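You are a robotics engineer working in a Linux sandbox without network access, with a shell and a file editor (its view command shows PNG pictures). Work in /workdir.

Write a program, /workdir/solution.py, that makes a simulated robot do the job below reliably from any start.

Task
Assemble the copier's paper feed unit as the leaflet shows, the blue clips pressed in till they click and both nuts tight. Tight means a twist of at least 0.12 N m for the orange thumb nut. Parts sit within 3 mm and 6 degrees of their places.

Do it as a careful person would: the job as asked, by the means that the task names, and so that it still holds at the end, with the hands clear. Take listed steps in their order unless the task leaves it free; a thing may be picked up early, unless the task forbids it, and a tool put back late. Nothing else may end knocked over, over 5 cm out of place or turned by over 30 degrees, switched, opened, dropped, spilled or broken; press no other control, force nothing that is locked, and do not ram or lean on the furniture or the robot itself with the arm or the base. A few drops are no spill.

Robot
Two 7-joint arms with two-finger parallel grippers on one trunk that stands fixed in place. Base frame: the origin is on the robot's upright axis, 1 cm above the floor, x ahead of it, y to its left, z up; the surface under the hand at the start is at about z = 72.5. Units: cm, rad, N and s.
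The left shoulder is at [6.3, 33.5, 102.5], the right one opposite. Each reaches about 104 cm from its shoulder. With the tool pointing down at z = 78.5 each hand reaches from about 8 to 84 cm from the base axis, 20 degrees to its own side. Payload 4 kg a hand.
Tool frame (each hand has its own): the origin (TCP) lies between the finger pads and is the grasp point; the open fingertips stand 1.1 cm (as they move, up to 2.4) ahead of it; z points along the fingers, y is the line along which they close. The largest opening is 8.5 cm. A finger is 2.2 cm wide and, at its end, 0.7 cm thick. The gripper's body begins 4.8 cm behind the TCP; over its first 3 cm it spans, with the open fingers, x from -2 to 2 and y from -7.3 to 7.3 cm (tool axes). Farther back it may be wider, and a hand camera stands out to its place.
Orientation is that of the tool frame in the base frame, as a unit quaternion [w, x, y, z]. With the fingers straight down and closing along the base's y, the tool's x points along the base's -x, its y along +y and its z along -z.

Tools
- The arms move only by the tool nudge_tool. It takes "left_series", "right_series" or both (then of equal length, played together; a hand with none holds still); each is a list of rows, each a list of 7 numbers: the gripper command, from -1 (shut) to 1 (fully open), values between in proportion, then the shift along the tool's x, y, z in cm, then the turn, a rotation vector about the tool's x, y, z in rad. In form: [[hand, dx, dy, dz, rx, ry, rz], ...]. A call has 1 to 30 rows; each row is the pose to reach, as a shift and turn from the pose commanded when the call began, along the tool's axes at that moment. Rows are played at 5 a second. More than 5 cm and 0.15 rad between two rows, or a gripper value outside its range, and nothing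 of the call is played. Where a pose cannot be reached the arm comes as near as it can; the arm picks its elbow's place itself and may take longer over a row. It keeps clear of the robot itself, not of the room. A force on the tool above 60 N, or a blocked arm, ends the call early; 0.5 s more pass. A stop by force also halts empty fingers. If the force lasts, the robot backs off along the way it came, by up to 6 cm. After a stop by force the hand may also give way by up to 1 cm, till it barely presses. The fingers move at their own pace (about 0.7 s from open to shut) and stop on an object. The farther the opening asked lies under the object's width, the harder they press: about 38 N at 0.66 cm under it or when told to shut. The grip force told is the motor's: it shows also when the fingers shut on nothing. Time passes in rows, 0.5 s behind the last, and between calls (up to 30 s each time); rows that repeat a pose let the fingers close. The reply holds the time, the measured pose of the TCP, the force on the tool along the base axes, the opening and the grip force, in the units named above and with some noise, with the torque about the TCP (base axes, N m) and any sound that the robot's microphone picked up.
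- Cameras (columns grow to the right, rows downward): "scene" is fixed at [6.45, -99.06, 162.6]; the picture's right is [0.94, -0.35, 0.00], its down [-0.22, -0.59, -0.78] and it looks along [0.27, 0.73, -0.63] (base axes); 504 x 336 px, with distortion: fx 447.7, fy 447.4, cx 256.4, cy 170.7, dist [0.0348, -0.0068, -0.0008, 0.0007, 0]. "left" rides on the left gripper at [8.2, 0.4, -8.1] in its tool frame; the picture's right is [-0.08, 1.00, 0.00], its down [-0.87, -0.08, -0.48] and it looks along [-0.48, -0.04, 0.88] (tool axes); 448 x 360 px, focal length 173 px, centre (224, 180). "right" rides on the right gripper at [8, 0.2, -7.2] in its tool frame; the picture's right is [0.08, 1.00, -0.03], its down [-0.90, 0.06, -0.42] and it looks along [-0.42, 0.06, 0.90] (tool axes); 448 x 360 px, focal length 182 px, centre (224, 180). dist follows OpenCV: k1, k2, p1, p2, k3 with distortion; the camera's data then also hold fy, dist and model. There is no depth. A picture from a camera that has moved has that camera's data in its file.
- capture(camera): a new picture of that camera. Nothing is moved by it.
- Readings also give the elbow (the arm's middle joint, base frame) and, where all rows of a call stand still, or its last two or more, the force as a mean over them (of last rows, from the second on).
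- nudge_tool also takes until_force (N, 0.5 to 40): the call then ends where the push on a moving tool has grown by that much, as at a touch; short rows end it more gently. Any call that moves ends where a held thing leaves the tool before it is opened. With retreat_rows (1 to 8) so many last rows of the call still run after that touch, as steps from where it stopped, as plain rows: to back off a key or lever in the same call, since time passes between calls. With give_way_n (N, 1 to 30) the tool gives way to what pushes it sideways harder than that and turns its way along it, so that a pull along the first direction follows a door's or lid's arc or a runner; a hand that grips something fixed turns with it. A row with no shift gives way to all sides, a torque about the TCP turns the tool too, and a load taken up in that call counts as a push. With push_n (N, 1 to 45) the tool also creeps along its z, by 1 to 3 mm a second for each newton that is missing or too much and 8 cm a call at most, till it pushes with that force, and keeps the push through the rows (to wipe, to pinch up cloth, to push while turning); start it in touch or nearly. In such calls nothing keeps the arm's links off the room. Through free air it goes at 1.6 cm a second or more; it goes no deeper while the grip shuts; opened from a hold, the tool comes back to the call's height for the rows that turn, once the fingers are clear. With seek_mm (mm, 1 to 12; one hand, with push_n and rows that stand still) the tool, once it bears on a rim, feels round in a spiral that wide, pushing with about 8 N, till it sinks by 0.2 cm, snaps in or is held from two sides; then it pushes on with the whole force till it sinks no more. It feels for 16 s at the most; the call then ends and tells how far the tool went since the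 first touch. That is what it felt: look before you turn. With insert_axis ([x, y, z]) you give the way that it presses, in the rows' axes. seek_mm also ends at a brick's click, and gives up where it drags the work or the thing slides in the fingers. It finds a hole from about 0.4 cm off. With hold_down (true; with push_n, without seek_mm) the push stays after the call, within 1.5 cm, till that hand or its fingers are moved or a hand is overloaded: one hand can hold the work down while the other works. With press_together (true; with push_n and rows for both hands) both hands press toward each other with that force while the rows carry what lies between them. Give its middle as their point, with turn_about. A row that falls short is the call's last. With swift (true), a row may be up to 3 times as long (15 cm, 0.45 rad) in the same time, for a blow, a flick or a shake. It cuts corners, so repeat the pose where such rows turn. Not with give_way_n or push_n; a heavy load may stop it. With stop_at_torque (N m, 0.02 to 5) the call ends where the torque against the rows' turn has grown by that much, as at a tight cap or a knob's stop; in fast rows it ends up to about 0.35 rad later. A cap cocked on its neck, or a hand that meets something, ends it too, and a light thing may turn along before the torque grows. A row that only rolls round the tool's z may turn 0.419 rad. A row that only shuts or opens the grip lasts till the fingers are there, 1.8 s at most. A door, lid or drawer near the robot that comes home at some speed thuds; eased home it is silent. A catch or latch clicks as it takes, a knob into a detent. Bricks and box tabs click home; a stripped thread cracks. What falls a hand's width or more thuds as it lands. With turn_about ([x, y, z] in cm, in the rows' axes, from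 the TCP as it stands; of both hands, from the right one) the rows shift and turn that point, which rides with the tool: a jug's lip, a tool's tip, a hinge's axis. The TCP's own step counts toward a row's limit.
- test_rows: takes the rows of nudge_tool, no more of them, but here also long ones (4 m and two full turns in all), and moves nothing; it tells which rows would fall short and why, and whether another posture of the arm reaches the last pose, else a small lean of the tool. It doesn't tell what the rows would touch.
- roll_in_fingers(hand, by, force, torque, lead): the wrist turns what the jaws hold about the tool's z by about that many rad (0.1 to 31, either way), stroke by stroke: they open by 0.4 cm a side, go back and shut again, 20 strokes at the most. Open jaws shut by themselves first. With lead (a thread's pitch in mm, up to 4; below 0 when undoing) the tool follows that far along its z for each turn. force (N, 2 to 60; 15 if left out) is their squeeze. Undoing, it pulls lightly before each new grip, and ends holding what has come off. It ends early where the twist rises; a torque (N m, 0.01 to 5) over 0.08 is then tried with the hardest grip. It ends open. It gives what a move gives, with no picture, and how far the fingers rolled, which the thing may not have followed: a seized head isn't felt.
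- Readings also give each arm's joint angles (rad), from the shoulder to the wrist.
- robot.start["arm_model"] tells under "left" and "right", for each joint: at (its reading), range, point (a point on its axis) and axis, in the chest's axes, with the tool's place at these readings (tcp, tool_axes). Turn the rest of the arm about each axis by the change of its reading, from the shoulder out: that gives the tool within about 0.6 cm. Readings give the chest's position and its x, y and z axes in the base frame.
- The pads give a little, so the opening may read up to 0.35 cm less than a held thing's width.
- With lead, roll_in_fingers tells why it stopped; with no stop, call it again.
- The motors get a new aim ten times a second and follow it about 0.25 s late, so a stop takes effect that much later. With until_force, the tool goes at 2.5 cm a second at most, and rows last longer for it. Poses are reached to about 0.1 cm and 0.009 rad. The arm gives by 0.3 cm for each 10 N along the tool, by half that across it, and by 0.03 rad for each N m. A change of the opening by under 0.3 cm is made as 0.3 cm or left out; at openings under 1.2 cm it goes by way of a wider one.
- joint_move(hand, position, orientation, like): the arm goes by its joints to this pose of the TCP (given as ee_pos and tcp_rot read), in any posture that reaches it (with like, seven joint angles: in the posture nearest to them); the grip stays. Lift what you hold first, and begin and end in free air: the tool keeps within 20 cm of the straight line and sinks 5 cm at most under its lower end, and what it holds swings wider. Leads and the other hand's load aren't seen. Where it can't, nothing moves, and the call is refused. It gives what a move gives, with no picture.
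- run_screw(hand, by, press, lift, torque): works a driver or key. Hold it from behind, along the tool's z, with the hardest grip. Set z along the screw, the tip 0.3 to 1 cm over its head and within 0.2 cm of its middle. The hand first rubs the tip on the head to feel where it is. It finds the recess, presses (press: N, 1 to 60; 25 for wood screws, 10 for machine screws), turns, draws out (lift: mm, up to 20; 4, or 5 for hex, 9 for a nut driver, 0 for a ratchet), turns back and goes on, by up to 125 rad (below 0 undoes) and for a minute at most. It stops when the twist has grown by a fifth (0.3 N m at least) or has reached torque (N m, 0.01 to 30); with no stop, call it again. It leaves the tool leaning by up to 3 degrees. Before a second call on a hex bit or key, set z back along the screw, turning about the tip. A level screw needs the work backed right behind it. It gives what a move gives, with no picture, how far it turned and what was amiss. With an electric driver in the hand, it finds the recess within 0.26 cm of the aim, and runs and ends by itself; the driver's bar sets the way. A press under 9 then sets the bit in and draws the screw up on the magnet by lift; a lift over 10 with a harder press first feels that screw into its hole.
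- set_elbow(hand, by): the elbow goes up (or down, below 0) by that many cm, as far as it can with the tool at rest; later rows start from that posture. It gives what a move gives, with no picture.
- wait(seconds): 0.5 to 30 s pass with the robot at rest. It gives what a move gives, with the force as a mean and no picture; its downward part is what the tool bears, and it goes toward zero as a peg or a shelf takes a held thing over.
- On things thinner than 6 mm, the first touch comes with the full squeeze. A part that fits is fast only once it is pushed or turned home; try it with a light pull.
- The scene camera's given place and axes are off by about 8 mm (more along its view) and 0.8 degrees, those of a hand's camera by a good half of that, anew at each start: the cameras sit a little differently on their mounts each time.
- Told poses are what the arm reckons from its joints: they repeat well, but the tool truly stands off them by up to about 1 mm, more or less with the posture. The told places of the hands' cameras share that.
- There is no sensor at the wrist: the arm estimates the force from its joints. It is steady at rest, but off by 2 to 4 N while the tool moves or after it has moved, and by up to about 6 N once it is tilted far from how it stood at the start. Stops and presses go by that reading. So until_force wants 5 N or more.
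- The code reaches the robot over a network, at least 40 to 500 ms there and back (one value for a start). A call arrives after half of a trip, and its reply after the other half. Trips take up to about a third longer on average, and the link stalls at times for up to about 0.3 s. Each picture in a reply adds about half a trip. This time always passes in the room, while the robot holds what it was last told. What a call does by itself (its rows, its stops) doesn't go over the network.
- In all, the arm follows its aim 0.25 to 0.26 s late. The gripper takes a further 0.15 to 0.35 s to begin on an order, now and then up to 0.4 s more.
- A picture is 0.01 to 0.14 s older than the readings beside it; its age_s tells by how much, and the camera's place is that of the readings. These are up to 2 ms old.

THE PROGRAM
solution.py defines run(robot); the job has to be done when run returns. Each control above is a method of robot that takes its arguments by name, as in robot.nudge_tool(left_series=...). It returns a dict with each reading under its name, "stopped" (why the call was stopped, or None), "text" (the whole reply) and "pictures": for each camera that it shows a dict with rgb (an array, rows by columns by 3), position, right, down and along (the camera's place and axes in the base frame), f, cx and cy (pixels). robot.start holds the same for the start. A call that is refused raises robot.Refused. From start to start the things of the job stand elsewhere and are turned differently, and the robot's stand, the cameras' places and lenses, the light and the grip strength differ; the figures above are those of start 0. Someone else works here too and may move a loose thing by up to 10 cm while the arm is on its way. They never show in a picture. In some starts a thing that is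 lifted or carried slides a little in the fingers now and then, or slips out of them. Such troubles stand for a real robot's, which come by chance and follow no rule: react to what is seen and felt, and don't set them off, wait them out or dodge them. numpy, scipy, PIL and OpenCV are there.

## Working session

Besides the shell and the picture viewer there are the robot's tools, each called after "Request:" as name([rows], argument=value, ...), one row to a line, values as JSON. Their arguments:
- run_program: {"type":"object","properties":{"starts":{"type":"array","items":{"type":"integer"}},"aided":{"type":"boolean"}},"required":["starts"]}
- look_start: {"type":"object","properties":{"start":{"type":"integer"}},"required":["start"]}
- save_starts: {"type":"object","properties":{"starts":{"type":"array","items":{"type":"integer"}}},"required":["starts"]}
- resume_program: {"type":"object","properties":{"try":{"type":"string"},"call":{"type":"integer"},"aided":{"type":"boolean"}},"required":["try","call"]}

Start 0 reads:
clock: 0.0
left_ee_pos: [56.32, 36.67, 99.93]
left_tcp_rot: [0.001, 0.002, 1.0, 0.0]
left_wrist_force: [0.0, 0.0, 0.0]
left_wrist_torque: [0.0, 0.0, 0.0]
left_gripper_width: 8.51
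left_gripper_force: 0.0
left_joint angles: [0.518, 0.672, 1.101, 1.372, -0.593, 1.449, -2.58]
left_elbow: [29.59, 20.61, 135.08]
right_ee_pos: [49.86, -21.65, 99.83]
right_tcp_rot: [0.0, 0.0, 1.0, 0.0]
right_wrist_force: [0.0, 0.0, 0.0]
right_wrist_torque: [0.0, 0.0, 0.0]
right_gripper_width: 8.51
right_gripper_force: 0.0
right_joint angles: [-0.311, 0.536, -0.901, 1.513, 0.429, 1.302, 2.503]
right_elbow: [25.81, -40.2, 138.89]
chest position: [-0.01, 0.03, 102.48]
chest axes: [[1.0, -0.0005, 0.0], [0.0005, 1.0, 0.0], [0.0, 0.0, 1.0]]
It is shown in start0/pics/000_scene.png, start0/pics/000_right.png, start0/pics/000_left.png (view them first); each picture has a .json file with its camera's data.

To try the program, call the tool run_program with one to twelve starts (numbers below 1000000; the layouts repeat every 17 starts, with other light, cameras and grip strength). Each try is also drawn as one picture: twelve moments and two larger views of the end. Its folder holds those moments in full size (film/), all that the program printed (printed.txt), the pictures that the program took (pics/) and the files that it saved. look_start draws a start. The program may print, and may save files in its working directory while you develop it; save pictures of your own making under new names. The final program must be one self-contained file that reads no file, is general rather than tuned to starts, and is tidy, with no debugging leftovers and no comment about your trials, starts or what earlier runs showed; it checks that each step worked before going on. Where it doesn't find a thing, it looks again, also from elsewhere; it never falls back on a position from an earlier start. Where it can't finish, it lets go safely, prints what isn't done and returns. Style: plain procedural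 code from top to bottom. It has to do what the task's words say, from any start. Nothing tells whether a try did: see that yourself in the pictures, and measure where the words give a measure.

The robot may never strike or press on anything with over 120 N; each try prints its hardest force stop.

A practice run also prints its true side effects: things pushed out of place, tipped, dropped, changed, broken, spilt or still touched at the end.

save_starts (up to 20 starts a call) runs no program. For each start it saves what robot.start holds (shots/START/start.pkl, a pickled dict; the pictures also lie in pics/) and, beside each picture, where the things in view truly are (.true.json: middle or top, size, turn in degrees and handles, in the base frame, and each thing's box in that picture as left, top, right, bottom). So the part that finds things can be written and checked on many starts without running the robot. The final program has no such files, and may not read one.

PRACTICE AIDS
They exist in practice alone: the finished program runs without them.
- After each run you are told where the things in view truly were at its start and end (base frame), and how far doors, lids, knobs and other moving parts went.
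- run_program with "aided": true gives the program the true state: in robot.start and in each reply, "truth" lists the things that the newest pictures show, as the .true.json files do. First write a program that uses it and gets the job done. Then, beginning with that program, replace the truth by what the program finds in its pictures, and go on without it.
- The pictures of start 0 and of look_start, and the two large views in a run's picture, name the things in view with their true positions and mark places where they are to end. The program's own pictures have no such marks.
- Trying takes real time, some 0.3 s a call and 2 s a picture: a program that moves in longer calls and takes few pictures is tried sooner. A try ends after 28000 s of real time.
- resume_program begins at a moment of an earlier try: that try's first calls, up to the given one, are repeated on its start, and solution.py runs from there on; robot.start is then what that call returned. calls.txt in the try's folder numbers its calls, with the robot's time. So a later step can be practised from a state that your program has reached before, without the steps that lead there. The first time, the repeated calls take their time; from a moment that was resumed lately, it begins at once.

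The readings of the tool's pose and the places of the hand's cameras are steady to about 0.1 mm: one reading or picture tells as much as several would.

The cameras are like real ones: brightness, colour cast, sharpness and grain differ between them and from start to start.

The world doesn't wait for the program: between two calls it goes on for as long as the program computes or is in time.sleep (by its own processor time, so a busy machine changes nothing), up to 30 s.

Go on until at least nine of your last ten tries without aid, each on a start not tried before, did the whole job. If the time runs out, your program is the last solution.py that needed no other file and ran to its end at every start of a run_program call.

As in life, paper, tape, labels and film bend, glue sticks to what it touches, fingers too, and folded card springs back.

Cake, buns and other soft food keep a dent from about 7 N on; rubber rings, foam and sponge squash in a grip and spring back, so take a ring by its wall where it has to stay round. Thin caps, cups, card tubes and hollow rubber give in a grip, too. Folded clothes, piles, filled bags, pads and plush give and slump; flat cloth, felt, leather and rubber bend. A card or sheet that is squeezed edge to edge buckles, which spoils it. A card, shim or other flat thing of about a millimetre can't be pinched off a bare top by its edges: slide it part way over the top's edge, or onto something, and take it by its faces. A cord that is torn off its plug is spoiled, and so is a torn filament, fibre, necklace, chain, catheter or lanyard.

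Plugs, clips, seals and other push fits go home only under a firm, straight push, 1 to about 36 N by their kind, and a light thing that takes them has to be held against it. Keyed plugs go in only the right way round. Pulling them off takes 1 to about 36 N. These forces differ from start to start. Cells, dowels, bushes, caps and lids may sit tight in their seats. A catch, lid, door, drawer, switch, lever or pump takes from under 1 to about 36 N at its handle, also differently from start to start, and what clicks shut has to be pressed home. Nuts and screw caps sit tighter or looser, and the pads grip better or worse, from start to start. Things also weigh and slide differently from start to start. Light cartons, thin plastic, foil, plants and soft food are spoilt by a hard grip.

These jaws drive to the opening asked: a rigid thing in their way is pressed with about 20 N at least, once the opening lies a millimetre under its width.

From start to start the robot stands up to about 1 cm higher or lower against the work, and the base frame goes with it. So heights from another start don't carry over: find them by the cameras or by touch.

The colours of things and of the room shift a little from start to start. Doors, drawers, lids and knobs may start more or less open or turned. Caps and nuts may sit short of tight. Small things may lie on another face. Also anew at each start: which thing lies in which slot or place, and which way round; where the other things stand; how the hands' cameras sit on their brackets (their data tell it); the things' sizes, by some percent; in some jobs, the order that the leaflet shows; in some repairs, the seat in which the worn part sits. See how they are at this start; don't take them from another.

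```bash
cd /workdir && ls -laR . | head -50 && cat start0/pics/*.json; nproc; free -g; python3 -c "import cv2, scipy, numpy; print(cv2.__version__, scipy.__version__, numpy.__version__)"; python3 --version; pip list 2>/dev/null
```

```text
.:
total 16
drwxr-xr-x  4 agent agent 4096 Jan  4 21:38 .
drwxr-xr-x 22 root  root  4096 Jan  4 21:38 ..
drwxr-xr-x  2 agent agent 4096 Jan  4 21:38 pics
drwxr-xr-x  3 agent agent 4096 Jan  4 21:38 start0

./pics:
total 8
drwxr-xr-x 2 agent agent 4096 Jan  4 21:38 .
drwxr-xr-x 4 agent agent 4096 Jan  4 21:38 ..

./start0:
total 12
drwxr-xr-x 3 agent agent 4096 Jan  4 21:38 .
drwxr-xr-x 4 agent agent 4096 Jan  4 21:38 ..
drwxr-xr-x 2 agent agent 4096 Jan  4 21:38 pics

./start0/pics:
total 788
drwxr-xr-x 2 agent agent   4096 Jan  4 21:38 .
drwxr-xr-x 3 agent agent   4096 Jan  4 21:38 ..
-rw-r--r-- 1 agent agent    196 Jan  1  1970 000_left.json
-rw-r--r-- 1 agent agent 231439 Jan  1  1970 000_left.png
-rw-r--r-- 1 agent agent    196 Jan  1  1970 000_right.json
-rw-r--r-- 1 agent agent 257229 Jan  1  1970 000_right.png
-rw-r--r-- 1 agent agent    274 Jan  1  1970 000_scene.json
-rw-r--r-- 1 agent agent 291457 Jan  1  1970 000_scene.png
{"position": [48.08, 36.96, 108.08], "right": [0.0876, 0.9961, 0.0019], "down": [0.8734, -0.0778, 0.4807], "along": [0.479, -0.0405, -0.8769], "f": 173.2, "cx": 224.0, "cy": 180.0, "age_s": 0.037}{"position": [41.74, -21.46, 107.03], "right": [-0.0761, 0.9966, 0.031], "down": [0.9041, 0.0559, 0.4237], "along": [0.4205, 0.0603, -0.9052], "f": 181.6, "cx": 224.0, "cy": 180.0, "age_s": 0.047}{"position": [6.45, -99.06, 162.6], "right": [0.9366, -0.3503, 0.0], "down": [-0.2191, -0.5858, -0.7803], "along": [0.2734, 0.7309, -0.6254], "f": 447.7, "cx": 256.4, "cy": 170.7, "fy": 447.4, "dist": [0.0348, -0.0068, -0.0008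, 0.0007, 0], "model": "radial", "age_s": 0.052}2
               total        used        free      shared  buff/cache   available
Mem:               3           0           3           0           0           3
Swap:              0           0           0
4.12.0 1.16.1 2.3.5
Python 3.13.15
```

View /workdir/start0/pics/000_scene.png

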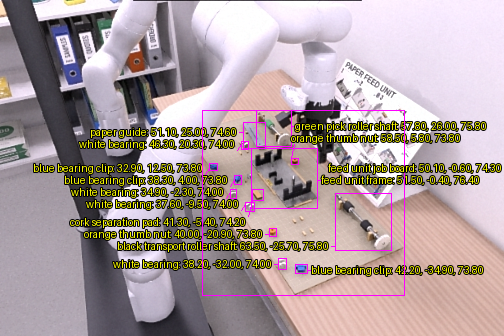

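View /workdir/start0/pics/000_right.png

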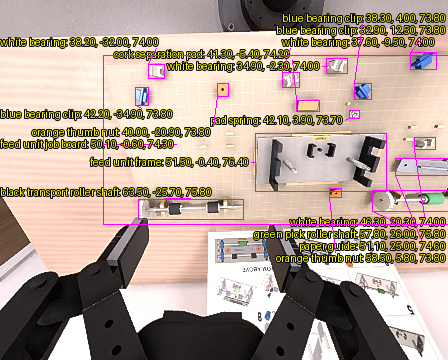

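View /workdir/start0/pics/000_left.png

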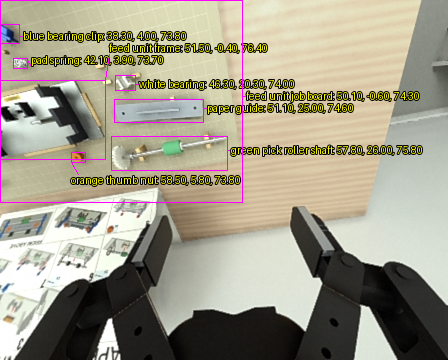

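Request:
save_starts(starts=[0,1,2,3,4,5,6,7,8,9,10,11,12,13,14,15,16])

```text
shots/0: start.pkl, pics/000_scene.true.json, pics/000_right.true.json, pics/000_left.true.json
shots/1: start.pkl, pics/000_scene.true.json, pics/000_right.true.json, pics/000_left.true.json
shots/2: start.pkl, pics/000_scene.true.json, pics/000_right.true.json, pics/000_left.true.json
shots/3: start.pkl, pics/000_scene.true.json, pics/000_right.true.json, pics/000_left.true.json
shots/4: start.pkl, pics/000_scene.true.json, pics/000_right.true.json, pics/000_left.true.json
shots/5: start.pkl, pics/000_scene.true.json, pics/000_right.true.json, pics/000_left.true.json
shots/6: start.pkl, pics/000_scene.true.json, pics/000_right.true.json, pics/000_left.true.json
shots/7: start.pkl, pics/000_scene.true.json, pics/000_right.true.json, pics/000_left.true.json
shots/8: start.pkl, pics/000_scene.true.json, pics/000_right.true.json, pics/000_left.true.json
shots/9: start.pkl, pics/000_scene.true.json, pics/000_right.true.json, pics/000_left.true.json
shots/10: start.pkl, pics/000_scene.true.json, pics/000_right.true.json, pics/000_left.true.json
shots/11: start.pkl, pics/000_scene.true.json, pics/000_right.true.json, pics/000_left.true.json
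shots/12: start.pkl, pics/000_scene.true.json, pics/000_right.true.json, pics/000_left.true.json
shots/13: start.pkl, pics/000_scene.true.json, pics/000_right.true.json, pics/000_left.true.json
shots/14: start.pkl, pics/000_scene.true.json, pics/000_right.true.json, pics/000_left.true.json
shots/15: start.pkl, pics/000_scene.true.json, pics/000_right.true.json, pics/000_left.true.json
shots/16: start.pkl, pics/000_scene.true.json, pics/000_right.true.json, pics/000_left.true.json
```

Request:
look_start(start=0)

```text
clock: 0.0
left_ee_pos: [56.32, 36.67, 99.93]
left_tcp_rot: [0.001, 0.002, 1.0, 0.0]
left_wrist_force: [0.0, 0.0, 0.0]
left_wrist_torque: [0.0, 0.0, 0.0]
left_gripper_width: 8.51
left_gripper_force: 0.0
left_joint angles: [0.518, 0.672, 1.101, 1.372, -0.593, 1.449, -2.58]
left_elbow: [29.59, 20.61, 135.08]
right_ee_pos: [49.86, -21.65, 99.83]
right_tcp_rot: [0.0, 0.0, 1.0, 0.0]
right_wrist_force: [0.0, 0.0, 0.0]
right_wrist_torque: [0.0, 0.0, 0.0]
right_gripper_width: 8.51
right_gripper_force: 0.0
right_joint angles: [-0.311, 0.536, -0.901, 1.513, 0.429, 1.302, 2.503]
right_elbow: [25.81, -40.2, 138.89]
chest position: [-0.01, 0.03, 102.48]
chest axes: [[1.0, -0.0005, 0.0], [0.0005, 1.0, 0.0], [0.0, 0.0, 1.0]]
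pictures: runs/002_start0/pics/000_scene.png, runs/002_start0/pics/000_right.png, runs/002_start0/pics/000_left.png
```

```bash
cd /workdir && ls -R shots/0; for c in scene right left; do echo $c; python3 -c "
import json
d=json.load(open('shots/0/pics/000_$c.true.json'))
if isinstance(d,dict):
    for k,v in d.items():
        if isinstance(v,list):
            print(k)
            for x in v: print('  ',x)
        else: print(k,v)
else:
    for x in d: print(x)
"; done; python3 -c "
import pickle
d=pickle.load(open('shots/0/start.pkl','rb'))
for k,v in d.items():
    if k=='pictures':
        for c,p in v.items(): print(c,{a:(b if a!='rgb' else b.shape) for a,b in p.items()})
    else: print(k,repr(v))
"
```

```text
shots/0:
pics
start.pkl

shots/0/pics:
000_left.json
000_left.png
000_left.true.json
000_right.json
000_right.png
000_right.true.json
000_scene.json
000_scene.png
000_scene.true.json
scene
time_s 0.0
things
   {'name': 'pad spring', 'centre': [42.1, 3.9, 73.7], 'size': [1.3, 1.3, 1.2], 'yaw': 156.0, 'tilt': 0, 'foot_top_z': [73.1, 74.3]}
   {'name': 'cork separation pad', 'centre': [41.3, -5.4, 74.2], 'size': [3.9, 1.7, 0.6], 'yaw': -84.0, 'tilt': 0, 'foot_top_z': [73.9, 74.5], 'box': [252, 189, 263, 200]}
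   {'name': 'white bearing', 'centre': [34.9, -2.3, 74.0], 'size': [1.5, 2.1, 1.7], 'yaw': 171.0, 'tilt': 0, 'foot_top_z': [73.1, 74.9], 'box': [230, 189, 236, 198]}
   {'name': 'white bearing', 'centre': [46.3, 20.3, 74.0], 'size': [1.5, 2.1, 1.7], 'yaw': -160.0, 'tilt': 0, 'foot_top_z': [73.1, 74.9], 'box': [241, 141, 248, 149]}
   {'name': 'white bearing', 'centre': [37.6, -9.5, 74.0], 'size': [1.5, 2.1, 1.7], 'yaw': -149.0, 'tilt': 0, 'foot_top_z': [73.1, 74.9], 'box': [245, 202, 254, 211]}
   {'name': 'white bearing', 'centre': [38.2, -32.0, 74.0], 'size': [1.5, 2.1, 1.7], 'yaw': -6.0, 'tilt': 0, 'foot_top_z': [73.1, 74.9], 'box': [278, 258, 286, 269]}
   {'name': 'green pick roller shaft', 'centre': [57.8, 26.0, 75.8], 'size': [21.8, 4.5, 4.5], 'yaw': -84.0, 'tilt': 9, 'foot_top_z': [73.2, 78.4], 'box': [256, 110, 291, 146]}
   {'name': 'black transport roller shaft', 'centre': [63.5, -25.7, 75.8], 'size': [21.8, 4.5, 4.5], 'yaw': -84.0, 'tilt': 9, 'foot_top_z': [73.2, 78.4], 'box': [335, 193, 391, 250]}
   {'name': 'paper guide', 'centre': [51.1, 25.0, 74.6], 'size': [15.9, 2.9, 1.2], 'yaw': -91.0, 'tilt': 0, 'foot_top_z': [74.0, 75.2], 'box': [243, 122, 265, 148]}
   {'name': 'blue bearing clip', 'centre': [32.9, 12.5, 73.8], 'size': [1.4, 2.9, 1.9], 'yaw': 41.0, 'tilt': 96, 'foot_top_z': [73.0, 74.6], 'box': [209, 163, 217, 170]}
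   {'name': 'blue bearing clip', 'centre': [38.3, 4.0, 73.8], 'size': [1.4, 2.9, 1.9], 'yaw': 144.0, 'tilt': 96, 'foot_top_z': [73.0, 74.6], 'box': [234, 175, 241, 184]}
   {'name': 'blue bearing clip', 'centre': [42.2, -34.9, 73.8], 'size': [1.4, 2.9, 1.9], 'yaw': -105.0, 'tilt': 96, 'foot_top_z': [73.0, 74.6], 'box': [295, 264, 307, 273]}
   {'name': 'orange thumb nut', 'centre': [58.5, 5.8, 73.8], 'size': [1.9, 1.9, 1.5], 'yaw': 35.0, 'tilt': 0, 'foot_top_z': [73.1, 74.6], 'box': [291, 158, 298, 164]}
   {'name': 'orange thumb nut', 'centre': [40.0, -20.9, 73.8], 'size': [1.9, 1.9, 1.5], 'yaw': -166.0, 'tilt': 0, 'foot_top_z': [73.1, 74.6], 'box': [269, 228, 276, 236]}
   {'name': 'feed unit frame', 'centre': [51.5, -0.4, 76.4], 'size': [24.8, 10.1, 6.5], 'yaw': -84.0, 'tilt': 0, 'foot_top_z': [73.1, 79.6], 'box': [251, 148, 317, 208]}
   {'name': 'feed unit job board', 'centre': [50.1, -0.6, 74.3], 'size': [77.7, 33.0, 3.5], 'yaw': -84.0, 'tilt': 0, 'foot_top_z': [72.5, 76.0], 'box': [202, 110, 404, 295]}
right
time_s 0.0
things
   {'name': 'pad spring', 'centre': [42.1, 3.9, 73.7], 'size': [1.3, 1.3, 1.2], 'yaw': 156.0, 'tilt': 0, 'foot_top_z': [73.1, 74.3], 'box': [349, 110, 359, 118]}
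   {'name': 'cork separation pad', 'centre': [41.3, -5.4, 74.2], 'size': [3.9, 1.7, 0.6], 'yaw': -84.0, 'tilt': 0, 'foot_top_z': [73.9, 74.5], 'box': [296, 100, 319, 111]}
   {'name': 'white bearing', 'centre': [34.9, -2.3, 74.0], 'size': [1.5, 2.1, 1.7], 'yaw': 171.0, 'tilt': 0, 'foot_top_z': [73.1, 74.9], 'box': [326, 58, 347, 73]}
   {'name': 'white bearing', 'centre': [46.3, 20.3, 74.0], 'size': [1.5, 2.1, 1.7], 'yaw': -160.0, 'tilt': 0, 'foot_top_z': [73.1, 74.9], 'box': [414, 137, 435, 149]}
   {'name': 'white bearing', 'centre': [37.6, -9.5, 74.0], 'size': [1.5, 2.1, 1.7], 'yaw': -149.0, 'tilt': 0, 'foot_top_z': [73.1, 74.9], 'box': [282, 72, 299, 87]}
   {'name': 'white bearing', 'centre': [38.2, -32.0, 74.0], 'size': [1.5, 2.1, 1.7], 'yaw': -6.0, 'tilt': 0, 'foot_top_z': [73.1, 74.9], 'box': [148, 64, 164, 78]}
   {'name': 'green pick roller shaft', 'centre': [57.8, 26.0, 75.8], 'size': [21.8, 4.5, 4.5], 'yaw': -84.0, 'tilt': 9, 'foot_top_z': [73.2, 78.4], 'box': [372, 190, 448, 211]}
   {'name': 'black transport roller shaft', 'centre': [63.5, -25.7, 75.8], 'size': [21.8, 4.5, 4.5], 'yaw': -84.0, 'tilt': 9, 'foot_top_z': [73.2, 78.4], 'box': [138, 199, 243, 219]}
   {'name': 'paper guide', 'centre': [51.1, 25.0, 74.6], 'size': [15.9, 2.9, 1.2], 'yaw': -91.0, 'tilt': 0, 'foot_top_z': [74.0, 75.2], 'box': [395, 158, 448, 175]}
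   {'name': 'blue bearing clip', 'centre': [32.9, 12.5, 73.8], 'size': [1.4, 2.9, 1.9], 'yaw': 41.0, 'tilt': 96, 'foot_top_z': [73.0, 74.6], 'box': [410, 52, 436, 69]}
   {'name': 'blue bearing clip', 'centre': [38.3, 4.0, 73.8], 'size': [1.4, 2.9, 1.9], 'yaw': 144.0, 'tilt': 96, 'foot_top_z': [73.0, 74.6], 'box': [354, 83, 371, 99]}
   {'name': 'blue bearing clip', 'centre': [42.2, -34.9, 73.8], 'size': [1.4, 2.9, 1.9], 'yaw': -105.0, 'tilt': 96, 'foot_top_z': [73.0, 74.6], 'box': [135, 87, 148, 105]}
   {'name': 'orange thumb nut', 'centre': [58.5, 5.8, 73.8], 'size': [1.9, 1.9, 1.5], 'yaw': 35.0, 'tilt': 0, 'foot_top_z': [73.1, 74.6], 'box': [329, 188, 341, 197]}
   {'name': 'orange thumb nut', 'centre': [40.0, -20.9, 73.8], 'size': [1.9, 1.9, 1.5], 'yaw': -166.0, 'tilt': 0, 'foot_top_z': [73.1, 74.6], 'box': [217, 83, 228, 96]}
   {'name': 'feed unit frame', 'centre': [51.5, -0.4, 76.4], 'size': [24.8, 10.1, 6.5], 'yaw': -84.0, 'tilt': 0, 'foot_top_z': [73.1, 79.6], 'box': [255, 133, 386, 191]}
   {'name': 'feed unit job board', 'centre': [50.1, -0.6, 74.3], 'size': [77.7, 33.0, 3.5], 'yaw': -84.0, 'tilt': 0, 'foot_top_z': [72.5, 76.0], 'box': [103, 55, 448, 224]}
left
time_s 0.0
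things
   {'name': 'pad spring', 'centre': [42.1, 3.9, 73.7], 'size': [1.3, 1.3, 1.2], 'yaw': 156.0, 'tilt': 0, 'foot_top_z': [73.1, 74.3], 'box': [13, 58, 27, 68]}
   {'name': 'cork separation pad', 'centre': [41.3, -5.4, 74.2], 'size': [3.9, 1.7, 0.6], 'yaw': -84.0, 'tilt': 0, 'foot_top_z': [73.9, 74.5]}
   {'name': 'white bearing', 'centre': [34.9, -2.3, 74.0], 'size': [1.5, 2.1, 1.7], 'yaw': 171.0, 'tilt': 0, 'foot_top_z': [73.1, 74.9]}
   {'name': 'white bearing', 'centre': [46.3, 20.3, 74.0], 'size': [1.5, 2.1, 1.7], 'yaw': -160.0, 'tilt': 0, 'foot_top_z': [73.1, 74.9], 'box': [115, 75, 135, 90]}
   {'name': 'white bearing', 'centre': [37.6, -9.5, 74.0], 'size': [1.5, 2.1, 1.7], 'yaw': -149.0, 'tilt': 0, 'foot_top_z': [73.1, 74.9]}
   {'name': 'white bearing', 'centre': [38.2, -32.0, 74.0], 'size': [1.5, 2.1, 1.7], 'yaw': -6.0, 'tilt': 0, 'foot_top_z': [73.1, 74.9]}
   {'name': 'green pick roller shaft', 'centre': [57.8, 26.0, 75.8], 'size': [21.8, 4.5, 4.5], 'yaw': -84.0, 'tilt': 9, 'foot_top_z': [73.2, 78.4], 'box': [111, 136, 227, 170]}
   {'name': 'black transport roller shaft', 'centre': [63.5, -25.7, 75.8], 'size': [21.8, 4.5, 4.5], 'yaw': -84.0, 'tilt': 9, 'foot_top_z': [73.2, 78.4]}
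   {'name': 'paper guide', 'centre': [51.1, 25.0, 74.6], 'size': [15.9, 2.9, 1.2], 'yaw': -91.0, 'tilt': 0, 'foot_top_z': [74.0, 75.2], 'box': [114, 99, 203, 122]}
   {'name': 'blue bearing clip', 'centre': [32.9, 12.5, 73.8], 'size': [1.4, 2.9, 1.9], 'yaw': 41.0, 'tilt': 96, 'foot_top_z': [73.0, 74.6]}
   {'name': 'blue bearing clip', 'centre': [38.3, 4.0, 73.8], 'size': [1.4, 2.9, 1.9], 'yaw': 144.0, 'tilt': 96, 'foot_top_z': [73.0, 74.6], 'box': [0, 24, 19, 43]}
   {'name': 'blue bearing clip', 'centre': [42.2, -34.9, 73.8], 'size': [1.4, 2.9, 1.9], 'yaw': -105.0, 'tilt': 96, 'foot_top_z': [73.0, 74.6]}
   {'name': 'orange thumb nut', 'centre': [58.5, 5.8, 73.8], 'size': [1.9, 1.9, 1.5], 'yaw': 35.0, 'tilt': 0, 'foot_top_z': [73.1, 74.6], 'box': [71, 152, 85, 162]}
   {'name': 'orange thumb nut', 'centre': [40.0, -20.9, 73.8], 'size': [1.9, 1.9, 1.5], 'yaw': -166.0, 'tilt': 0, 'foot_top_z': [73.1, 74.6]}
   {'name': 'feed unit frame', 'centre': [51.5, -0.4, 76.4], 'size': [24.8, 10.1, 6.5], 'yaw': -84.0, 'tilt': 0, 'foot_top_z': [73.1, 79.6], 'box': [0, 80, 105, 159]}
   {'name': 'feed unit job board', 'centre': [50.1, -0.6, 74.3], 'size': [77.7, 33.0, 3.5], 'yaw': -84.0, 'tilt': 0, 'foot_top_z': [72.5, 76.0], 'box': [0, 0, 242, 202]}
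stopped None
text 'clock: 0.0\nleft_ee_pos: [56.32, 36.67, 99.93]\nleft_tcp_rot: [0.001, 0.002, 1.0, 0.0]\nleft_wrist_force: [0.0, 0.0, 0.0]\nleft_wrist_torque: [0.0, 0.0, 0.0]\nleft_gripper_width: 8.51\nleft_gripper_force: 0.0\nleft_joint angles: [0.518, 0.672, 1.101, 1.372, -0.593, 1.449, -2.58]\nleft_elbow: [29.59, 20.61, 135.08]\nright_ee_pos: [49.86, -21.65, 99.83]\nright_tcp_rot: [0.0, 0.0, 1.0, 0.0]\nright_wrist_force: [0.0, 0.0, 0.0]\nright_wrist_torque: [0.0, 0.0, 0.0]\nright_gripper_width: 8.51\nright_gripper_force: 0.0\nright_joint angles: [-0.311, 0.536, -0.901, 1.513, 0.429, 1.302, 2.503]\nright_elbow: [25.81, -40.2, 138.89]\nchest position: [-0.01, 0.03, 102.48]\nchest axes: [[1.0, -0.0005, 0.0], [0.0005, 1.0, 0.0], [0.0, 0.0, 1.0]]'
clock 0.0
left_ee_pos [56.32, 36.67, 99.93]
left_tcp_rot [0.001, 0.002, 1.0, 0.0]
left_wrist_force [0.0, 0.0, 0.0]
left_wrist_torque [0.0, 0.0, 0.0]
left_gripper_width 8.51
left_gripper_force 0.0
left_joint angles [0.518, 0.672, 1.101, 1.372, -0.593, 1.449, -2.58]
left_elbow [29.59, 20.61, 135.08]
right_ee_pos [49.86, -21.65, 99.83]
right_tcp_rot [0.0, 0.0, 1.0, 0.0]
right_wrist_force [0.0, 0.0, 0.0]
right_wrist_torque [0.0, 0.0, 0.0]
right_gripper_width 8.51
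right_gripper_force 0.0
right_joint angles [-0.311, 0.536, -0.901, 1.513, 0.429, 1.302, 2.503]
right_elbow [25.81, -40.2, 138.89]
chest position [-0.01, 0.03, 102.48]
chest axes [[1.0, -0.0005, 0.0], [0.0005, 1.0, 0.0], [0.0, 0.0, 1.0]]
scene {'position': array([  6.45, -99.06, 162.6 ]), 'right': array([ 0.9366, -0.3503,  0.    ]), 'down': array([-0.2191, -0.5858, -0.7803]), 'along': array([ 0.2734,  0.7309, -0.6254]), 'f': 447.7, 'cx': 256.4, 'cy': 170.7, 'fy': 447.4, 'dist': array([ 0.0348, -0.0068, -0.0008,  0.0007,  0.    ]), 'model': 'radial', 'age_s': 0.052, 'rgb': (336, 504, 3)}
right {'position': array([ 41.74, -21.46, 107.03]), 'right': array([-0.0761,  0.9966,  0.031 ]), 'down': array([0.9041, 0.0559, 0.4237]), 'along': array([ 0.4205,  0.0603, -0.9052]), 'f': 181.6, 'cx': 224.0, 'cy': 180.0, 'age_s': 0.047, 'rgb': (360, 448, 3)}
left {'position': array([ 48.08,  36.96, 108.08]), 'right': array([0.0876, 0.9961, 0.0019]), 'down': array([ 0.8734, -0.0778,  0.4807]), 'along': array([ 0.479 , -0.0405, -0.8769]), 'f': 173.2, 'cx': 224.0, 'cy': 180.0, 'age_s': 0.037, 'rgb': (360, 448, 3)}
arm_model {'left': {'at': [0.51766, 0.67178, 1.10148, 1.37218, -0.59341, 1.44775, -2.5789], 'range': [[-3.05433, 3.05433], [-2.19911, 2.19911], [-3.05433, 3.05433], [0.03491, 2.53073], [-3.05433, 3.05433], [-2.04204, 2.04204], [-3.05433, 3.05433]], 'point': [[6.0, 33.0, -12.84], [6.27, 33.47, 0.0], [17.96, 27.54, 16.47], [29.58, 20.59, 32.58], [47.35, 31.11, 29.69], [56.27, 36.68, 28.4], [56.3, 36.68, 11.66]], 'axis': [[0.0, 0.0, -1.0], [0.4948, 0.869, 0.0], [0.5408, -0.308, 0.7827], [-0.3828, 0.7385, 0.5551], [0.8409, 0.5273, -0.1216], [-0.5313, 0.8472, 0.0001], [0.0009, 0.0007, -1.0]], 'slides': [False, False, False, False, False, False, False], 'tcp': [56.31, 36.69, -2.55], 'tool_axes':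 [[-1.0, 0.0026, -0.0009], [0.0026, 1.0, 0.0007], [0.0009, 0.0007, -1.0]]}, 'right': {'at': [-0.31032, 0.53634, -0.90129, 1.51268, 0.42953, 1.30114, 2.5035], 'range': [[-3.05433, 3.05433], [-2.19911, 2.19911], [-3.05433, 3.05433], [0.03491, 2.53073], [-3.05433, 3.05433], [-2.04204, 2.04204], [-3.05433, 3.05433]], 'point': [[6.0, -33.0, -12.84], [5.84, -33.51, 0.0], [15.88, -37.4, 18.08], [25.82, -40.18, 36.42], [41.68, -27.71, 31.12], [49.87, -21.62, 28.3], [49.87, -21.62, 11.55]], 'axis': [[0.0, 0.0, 1.0], [0.3054, 0.9522, 0.0], [-0.4865, 0.1561, -0.8596], [-0.4523, 0.7968, 0.4007], [-0.7745, -0.5737, 0.2666], [-0.5954, 0.8035, -0.0008], [-0.0003, 0.0007, 1.0]], 'slides': [False, False, False, False, False, False, False], 'tcp': [49.87, -21.63, -2.65], 'tool_axes': [[-1.0, 0.0003, -0.0003], [0.0003, 1.0, -0.0007], [0.0003, -0.0007, -1.0]]}}
```

```bash
cd /workdir && mkdir -p tmp && cat > tmp/up.py <<'E'
import sys
from PIL import Image
# up.py out scale cols files...  (file[:l,t,r,b])
out=sys.argv[1]; s=float(sys.argv[2]); cols=int(sys.argv[3])
ims=[]
for f in sys.argv[4:]:
    box=None
    if ':' in f:
        f,b=f.split(':'); box=tuple(map(int,b.split(',')))
    im=Image.open(f).convert('RGB')
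    if box: im=im.crop(box)
    ims.append(im.resize((int(im.width*s),int(im.height*s)),Image.BICUBIC))
w=max(i.width for i in ims); h=max(i.height for i in ims)
rows=(len(ims)+cols-1)//cols
o=Image.new('RGB',(w*cols,h*rows))
for k,i in enumerate(ims): o.paste(i,((k%cols)*w,(k//cols)*h))
o.save(out)
E
python3 tmp/up.py tmp/a.png 3 1 shots/0/pics/000_scene.png; python3 tmp/up.py tmp/b.png 3 1 shots/0/pics/000_right.png; python3 tmp/up.py tmp/c.png 3 1 shots/0/pics/000_left.png
```

```text
(no output)
```

View /workdir/tmp/a.png

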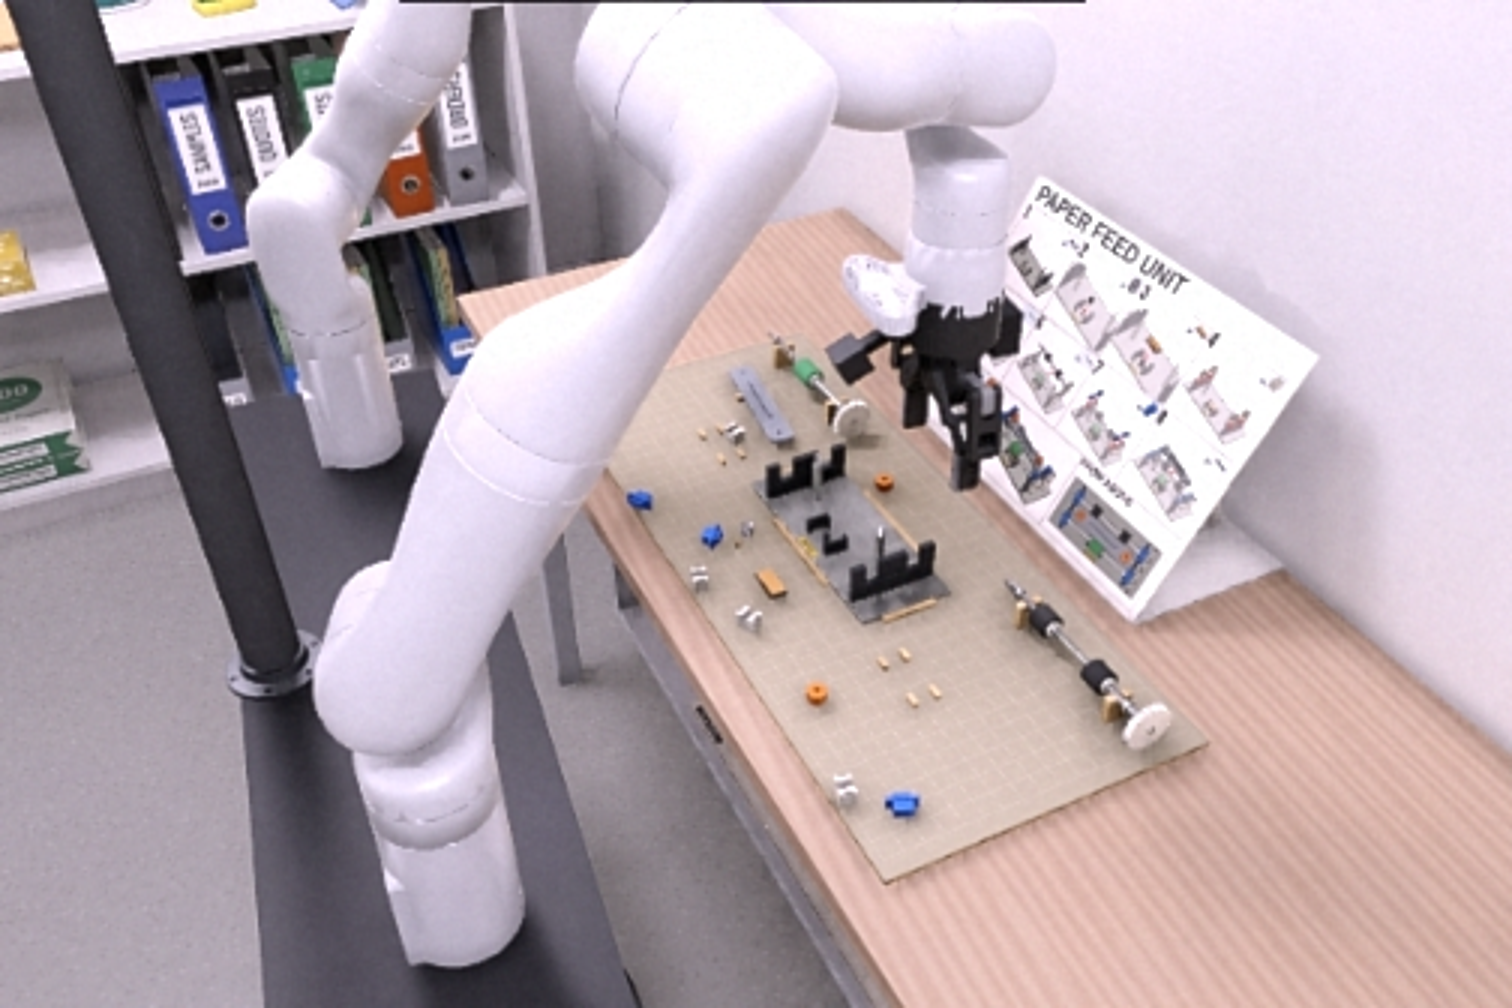

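View /workdir/tmp/b.png

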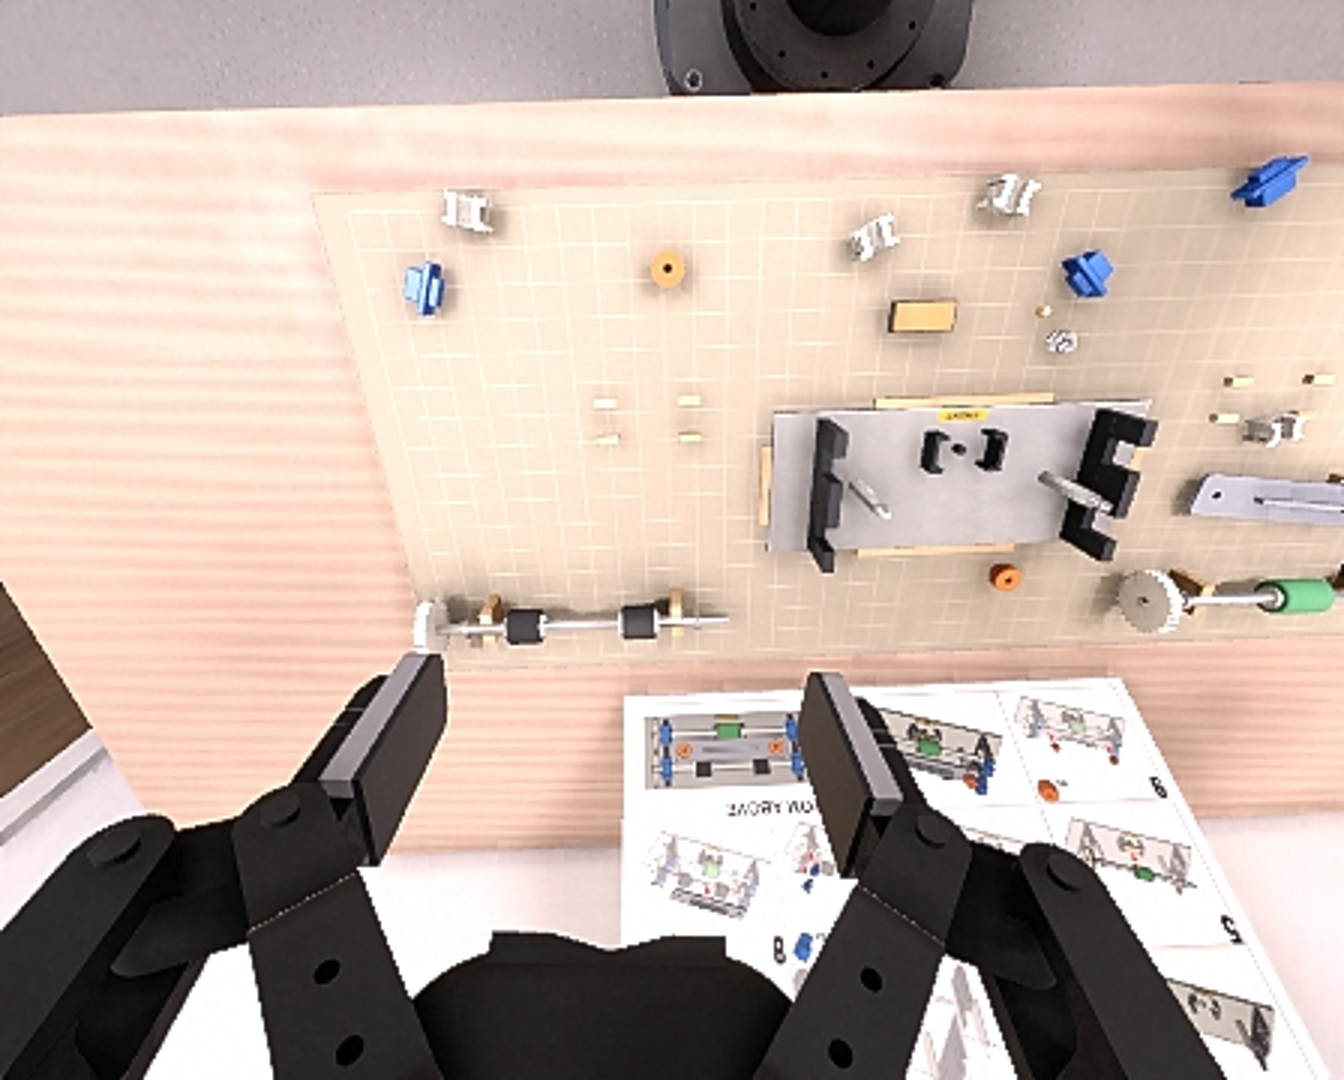

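```bash
cd /workdir && python3 -c "
import json,pickle
from collections import defaultdict
T=defaultdict(list)
for s in range(17):
    seen={}
    for c in ['scene','left','right']:
        for t in json.load(open(f'shots/{s}/pics/000_{c}.true.json'))['things']:
            seen[(t['name'],tuple(t['centre']))]=t
    for t in seen.values(): T[t['name']].append((s,t))
for n,l in T.items():
    print(n, set(tuple(t['size']) for s,t in l))
    by=defaultdict(list)
    for s,t in l: by[s].append('(%.0f,%.0f,%.1f y%d t%d)'%(*t['centre'],t['yaw'],t['tilt']))
    print('  ',' | '.join(f'{s}:'+''.join(v) for s,v in by.items()))
"; python3 tmp/up.py tmp/a.png 1.7 4 $(for s in 1 2 3 4 5 6 7 8 9 10 11 12; do echo shots/$s/pics/000_scene.png:150,60,420,336; done)
```

```text
pad spring {(1.3, 1.3, 1.1), (1.2, 1.2, 1.1), (1.3, 1.3, 1.2)}
   0:(42,4,73.7 y156 t0) | 1:(36,-17,74.8 y130 t0) | 2:(40,-10,74.3 y87 t0) | 3:(49,-13,75.4 y28 t0) | 4:(44,-2,75.2 y122 t0) | 5:(37,17,75.1 y10 t0) | 6:(44,-7,75.1 y97 t0) | 7:(37,-6,75.1 y131 t0) | 8:(42,-2,74.5 y62 t0) | 9:(34,7,73.7 y-100 t0) | 10:(50,8,75.1 y94 t0) | 11:(38,3,74.4 y-156 t0) | 12:(42,-1,74.8 y180 t0) | 13:(60,6,75.2 y-45 t0) | 14:(37,18,75.2 y119 t0) | 15:(39,-6,75.1 y-167 t0) | 16:(33,6,73.8 y-116 t0)
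cork separation pad {(3.8, 1.7, 0.6), (3.7, 1.7, 0.6), (4.0, 1.8, 0.6), (3.9, 1.8, 0.6), (3.9, 1.7, 0.6)}
   0:(41,-5,74.2 y-84 t0) | 1:(35,-12,75.2 y-88 t0) | 2:(39,-4,74.8 y-90 t0) | 3:(49,-7,75.8 y-92 t0) | 4:(41,-7,75.7 y-85 t0) | 5:(36,7,75.6 y-88 t0) | 6:(44,-15,75.6 y-96 t0) | 7:(38,-1,75.6 y-95 t0) | 8:(39,-7,75.0 y-85 t0) | 9:(35,-8,74.1 y-93 t0) | 10:(49,-4,75.6 y-84 t0) | 11:(39,-7,74.9 y-90 t0) | 12:(43,-5,75.2 y-93 t0) | 13:(57,-4,75.7 y-96 t0) | 14:(36,4,75.7 y-87 t0) | 15:(34,1,75.6 y-83 t0) | 16:(33,-5,74.3 y-94 t0)
white bearing {(1.5, 2.1, 1.7), (1.4, 2.1, 1.7), (1.5, 2.2, 1.8), (1.4, 2.0, 1.7), (1.5, 2.1, 1.8)}
   0:(35,-2,74.0 y171 t0)(46,20,74.0 y-160 t0)(38,-10,74.0 y-149 t0)(38,-32,74.0 y-6 t0) | 1:(33,-19,75.1 y-55 t0)(57,1,75.1 y-129 t0)(29,-4,75.1 y69 t0)(57,-14,75.1 y-85 t0) | 2:(63,8,74.6 y-97 t0)(31,14,74.4 y46 t20)(36,-30,74.6 y-58 t0)(40,-18,74.6 y-128 t0) | 3:(41,22,75.1 y0 t0)(45,26,75.7 y-43 t0)(62,-39,75.7 y108 t0)(73,-16,75.6 y39 t0) | 4:(34,0,75.5 y95 t0)(33,27,75.5 y139 t0)(35,-4,75.5 y146 t0)(35,-10,75.5 y-15 t0) | 5:(55,19,75.4 y-178 t0)(32,4,75.4 y140 t0)(32,-17,75.4 y-78 t0)(55,8,75.4 y-123 t0) | 6:(36,-11,74.8 y73 t0)(76,14,74.8 y169 t0)(37,-34,75.4 y-94 t0)(43,-26,75.4 y69 t0) | 7:(32,27,74.9 y-149 t0)(30,17,74.9 y6 t0)(33,-17,75.4 y-120 t0)(47,-32,75.4 y-43 t0) | 8:(30,8,74.2 y92 t0)(30,0,74.1 y-31 t90)(42,-25,74.8 y-112 t0)(51,-23,74.8 y129 t0) | 9:(29,-2,74.0 y-157 t0)(32,12,74.0 y129 t0)(44,-42,74.0 y-35 t0)(58,-12,74.0 y169 t0) | 10:(42,21,75.4 y-127 t0)(41,13,75.4 y167 t0)(73,-12,75.4 y109 t0)(46,-20,75.4 y129 t0) | 11:(32,-7,74.7 y-172 t0)(37,25,74.7 y42 t0)(59,-11,74.7 y-95 t0)(62,-17,74.7 y-68 t0) | 12:(38,13,75.1 y171 t0)(44,12,75.1 y172 t0)(36,-31,75.1 y-15 t0)(64,-4,75.1 y105 t0) | 13:(55,19,75.5 y-65 t0)(56,12,75.5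 y-169 t0)(75,-10,75.5 y20 t0)(68,-35,75.5 y120 t0) | 14:(57,16,75.5 y89 t0)(60,19,75.5 y84 t0)(31,-6,75.5 y-64 t0)(31,5,75.5 y60 t0) | 15:(28,27,75.4 y116 t0)(29,21,75.4 y-66 t0)(60,-10,75.4 y-89 t0)(27,11,75.4 y106 t0) | 16:(33,27,74.1 y71 t0)(37,16,74.1 y-125 t0)(27,-1,74.1 y58 t0)(35,-14,74.1 y-164 t0)
green pick roller shaft {(21.5, 4.4, 4.4), (21.2, 4.4, 4.4), (21.6, 4.5, 4.5), (20.9, 4.3, 4.3), (21.8, 4.5, 4.5), (21.9, 4.5, 4.5), (22.0, 4.5, 4.5), (22.3, 4.6, 4.6), (21.7, 4.5, 4.5), (22.2, 4.6, 4.6), (21.0, 4.3, 4.3)}
   0:(58,26,75.8 y-84 t9) | 1:(54,17,76.9 y92 t9) | 2:(59,26,76.5 y90 t9) | 3:(70,22,77.5 y-92 t9) | 4:(58,23,77.3 y95 t9) | 5:(54,37,77.2 y92 t9) | 6:(68,13,77.3 y84 t9) | 7:(59,26,77.2 y-95 t9) | 8:(56,24,76.6 y95 t9) | 9:(55,19,75.7 y87 t9) | 10:(66,27,77.2 y-84 t9) | 11:(59,22,76.5 y-90 t9) | 12:(64,23,76.9 y-93 t9) | 13:(79,22,77.3 y84 t9) | 14:(55,34,77.3 y-87 t9) | 15:(51,33,77.2 y97 t9) | 16:(55,23,75.9 y-94 t9)
black transport roller shaft {(21.5, 4.4, 4.4), (21.2, 4.4, 4.4), (21.6, 4.5, 4.5), (20.9, 4.3, 4.3), (21.8, 4.5, 4.5), (21.9, 4.5, 4.5), (22.0, 4.5, 4.5), (22.3, 4.6, 4.6), (21.7, 4.5, 4.5), (22.2, 4.6, 4.6), (21.0, 4.3, 4.3)}
   0:(64,-26,75.8 y-84 t9) | 1:(56,-34,76.9 y-88 t9) | 2:(60,-27,76.5 y-90 t9) | 3:(68,-30,77.5 y-92 t9) | 4:(62,-28,77.3 y-85 t9) | 5:(56,-15,77.2 y-88 t9) | 6:(62,-40,77.3 y-96 t9) | 7:(55,-24,77.2 y-95 t9) | 8:(61,-28,76.6 y-85 t9) | 9:(52,-31,75.7 y-93 t9) | 10:(71,-24,77.2 y-84 t9) | 11:(58,-30,76.5 y-90 t9) | 12:(62,-28,76.9 y-93 t9) | 13:(74,-27,77.3 y-96 t9) | 14:(57,-18,77.3 y-87 t9) | 15:(57,-19,77.2 y-83 t9) | 16:(52,-29,75.9 y-94 t9)
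paper guide {(16.2, 3.0, 1.2), (16.3, 3.0, 1.2), (15.8, 2.9, 1.2), (16.0, 2.9, 1.2), (15.2, 2.8, 1.1), (15.5, 2.8, 1.1), (15.3, 2.8, 1.1), (15.7, 2.9, 1.1), (15.9, 2.9, 1.2)}
   0:(51,25,74.6 y-91 t0) | 1:(48,14,75.6 y83 t0) | 2:(51,26,75.2 y109 t0) | 3:(62,21,76.2 y-92 t0) | 4:(51,20,76.0 y-85 t0) | 5:(45,33,75.6 y80 t4) | 6:(61,10,76.0 y99 t0) | 7:(52,25,76.0 y-95 t0) | 8:(50,21,75.3 y-85 t0) | 9:(48,19,74.5 y98 t0) | 10:(58,23,76.0 y112 t0) | 11:(50,22,75.1 y-116 t5) | 12:(57,22,75.6 y-93 t0) | 13:(72,21,76.1 y-96 t0) | 14:(47,32,76.1 y-87 t0) | 15:(45,30,76.0 y-91 t0) | 16:(49,22,74.7 y-103 t0)
blue bearing clip {(1.3, 2.9, 1.9), (1.4, 2.9, 1.9), (1.3, 2.9, 1.8), (1.3, 2.8, 1.8), (1.4, 3.0, 1.9)}
   0:(33,12,73.8 y41 t96)(38,4,73.8 y144 t96)(42,-35,73.8 y-105 t96) | 1:(26,-18,74.3 y-9 t96)(26,22,74.7 y164 t85)(34,-39,74.9 y-52 t96)(31,-29,74.9 y19 t96) | 2:(46,16,74.4 y-143 t96)(36,26,74.4 y-43 t96)(32,11,74.4 y78 t96)(32,-12,74.4 y-99 t96) | 3:(42,-16,75.4 y-94 t96)(47,11,75.4 y-66 t96)(45,-1,75.4 y-127 t96)(40,-26,74.9 y178 t96) | 4:(65,-11,75.3 y121 t96)(42,11,75.3 y12 t96)(58,3,75.3 y159 t96)(62,3,75.3 y-157 t96) | 5:(26,31,74.8 y-125 t180)(31,28,75.2 y85 t96)(30,18,75.2 y164 t96)(39,0,75.2 y-91 t96) | 6:(69,-5,75.2 y96 t96)(72,5,75.2 y-169 t96)(69,-18,75.2 y128 t96)(41,-13,75.2 y21 t96) | 7:(68,29,74.7 y-6 t96)(57,4,75.2 y-35 t96)(48,18,75.2 y-57 t96)(33,13,75.2 y-170 t96) | 8:(33,7,74.6 y148 t96)(31,16,74.6 y-61 t96)(38,-26,74.6 y10 t96)(61,-10,74.6 y-164 t96) | 9:(31,-17,73.8 y-176 t96)(31,21,73.8 y65 t96)(29,3,73.8 y-119 t96)(26,-15,73.3 y178 t103) | 10:(45,2,75.2 y48 t96)(43,10,75.2 y135 t96)(74,-1,75.2 y75 t96)(43,-28,74.7 y-174 t102) | 11:(37,-13,74.5 y25 t96)(34,2,74.5 y-106 t96)(58,-2,74.5 y28 t96)(32,-28,74.5 y138 t96) | 12:(40,17,74.9 y-7 t96)(42,26,74.9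 y-172 t96)(35,-15,74.3 y-2 t96)(38,-21,74.9 y127 t96) | 13:(56,30,75.3 y177 t96)(82,-0,75.3 y-172 t96)(69,-26,75.3 y-28 t96)(60,-26,75.6 y2 t0) | 14:(28,32,75.3 y84 t96)(27,16,74.8 y-156 t102)(56,5,75.3 y34 t96)(31,-2,75.3 y130 t96) | 15:(23,17,74.6 y168 t96)(53,19,75.2 y-178 t96)(55,3,75.2 y-37 t96)(31,-24,75.2 y73 t96) | 16:(59,21,73.9 y-152 t96)(28,7,73.9 y-108 t96)(55,3,73.9 y-107 t96)(27,-22,73.9 y152 t96)
orange thumb nut {(1.9, 1.9, 1.5), (2.0, 2.0, 1.5), (1.9, 1.9, 1.4)}
   0:(58,6,73.8 y35 t0)(40,-21,73.8 y-166 t0) | 1:(27,-12,74.3 y-64 t0)(51,-37,74.9 y-13 t0) | 2:(34,-15,74.5 y77 t0)(52,-22,74.5 y-70 t0) | 3:(72,-5,75.5 y-132 t0)(52,-26,75.5 y-49 t0) | 4:(50,-23,75.3 y-50 t0)(60,-15,75.3 y81 t0) | 5:(49,-23,75.2 y-165 t0)(38,-9,75.2 y-7 t0) | 6:(38,-29,75.2 y37 t0)(67,-24,75.2 y-159 t0) | 7:(56,-0,75.3 y37 t0)(58,-12,75.3 y112 t0) | 8:(57,-35,74.6 y-9 t0)(33,-4,74.6 y86 t0) | 9:(57,-0,73.8 y-8 t0)(46,-21,73.8 y-14 t0) | 10:(68,-11,75.2 y34 t0)(69,7,75.2 y-93 t0) | 11:(36,-20,74.6 y87 t0)(49,-25,74.6 y92 t0) | 12:(40,-12,74.9 y-141 t0)(66,-9,74.9 y155 t0) | 13:(50,-13,75.4 y172 t0)(60,-15,75.4 y93 t0) | 14:(30,-13,75.3 y-67 t0)(45,-10,75.3 y-32 t0) | 15:(31,-4,75.2 y-168 t0)(46,-11,75.2 y38 t0) | 16:(40,-21,73.9 y-140 t0)(26,-29,73.9 y90 t0)
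feed unit frame {(25.0, 10.1, 6.5), (24.7, 10.0, 6.5), (25.2, 10.2, 6.6), (24.8, 10.1, 6.5), (25.4, 10.3, 6.7), (25.3, 10.3, 6.6), (25.0, 10.2, 6.5), (24.5, 10.0, 6.4), (24.1, 9.8, 6.3), (23.8, 9.7, 6.2), (23.9, 9.7, 6.2), (24.6, 10.0, 6.4), (23.7, 9.6, 6.2)}
   0:(52,-0,76.4 y-84 t0) | 2:(50,-0,77.1 y-90 t0) | 3:(60,-3,78.0 y-92 t0) | 4:(51,-3,77.8 y-85 t0) | 5:(46,11,77.7 y-88 t0) | 6:(56,-12,77.8 y-96 t0) | 7:(49,2,77.7 y-95 t0) | 8:(50,-2,77.1 y-85 t0) | 9:(45,-5,76.2 y-93 t0) | 10:(59,1,77.7 y-84 t0) | 11:(49,-4,77.1 y-90 t0) | 12:(54,-2,77.4 y-93 t0) | 13:(68,-1,77.8 y-96 t0) | 14:(47,8,77.9 y-87 t0) | 15:(45,7,77.8 y-83 t0) | 16:(44,-2,76.5 y-94 t0)
feed unit job board {(77.7, 33.0, 3.5)}
   0:(50,-1,74.3 y-84 t0)
feed unit leaflet {(42.0, 19.3, 26.5)}
   1:(73,-5,86.9 y-89 t0)
```

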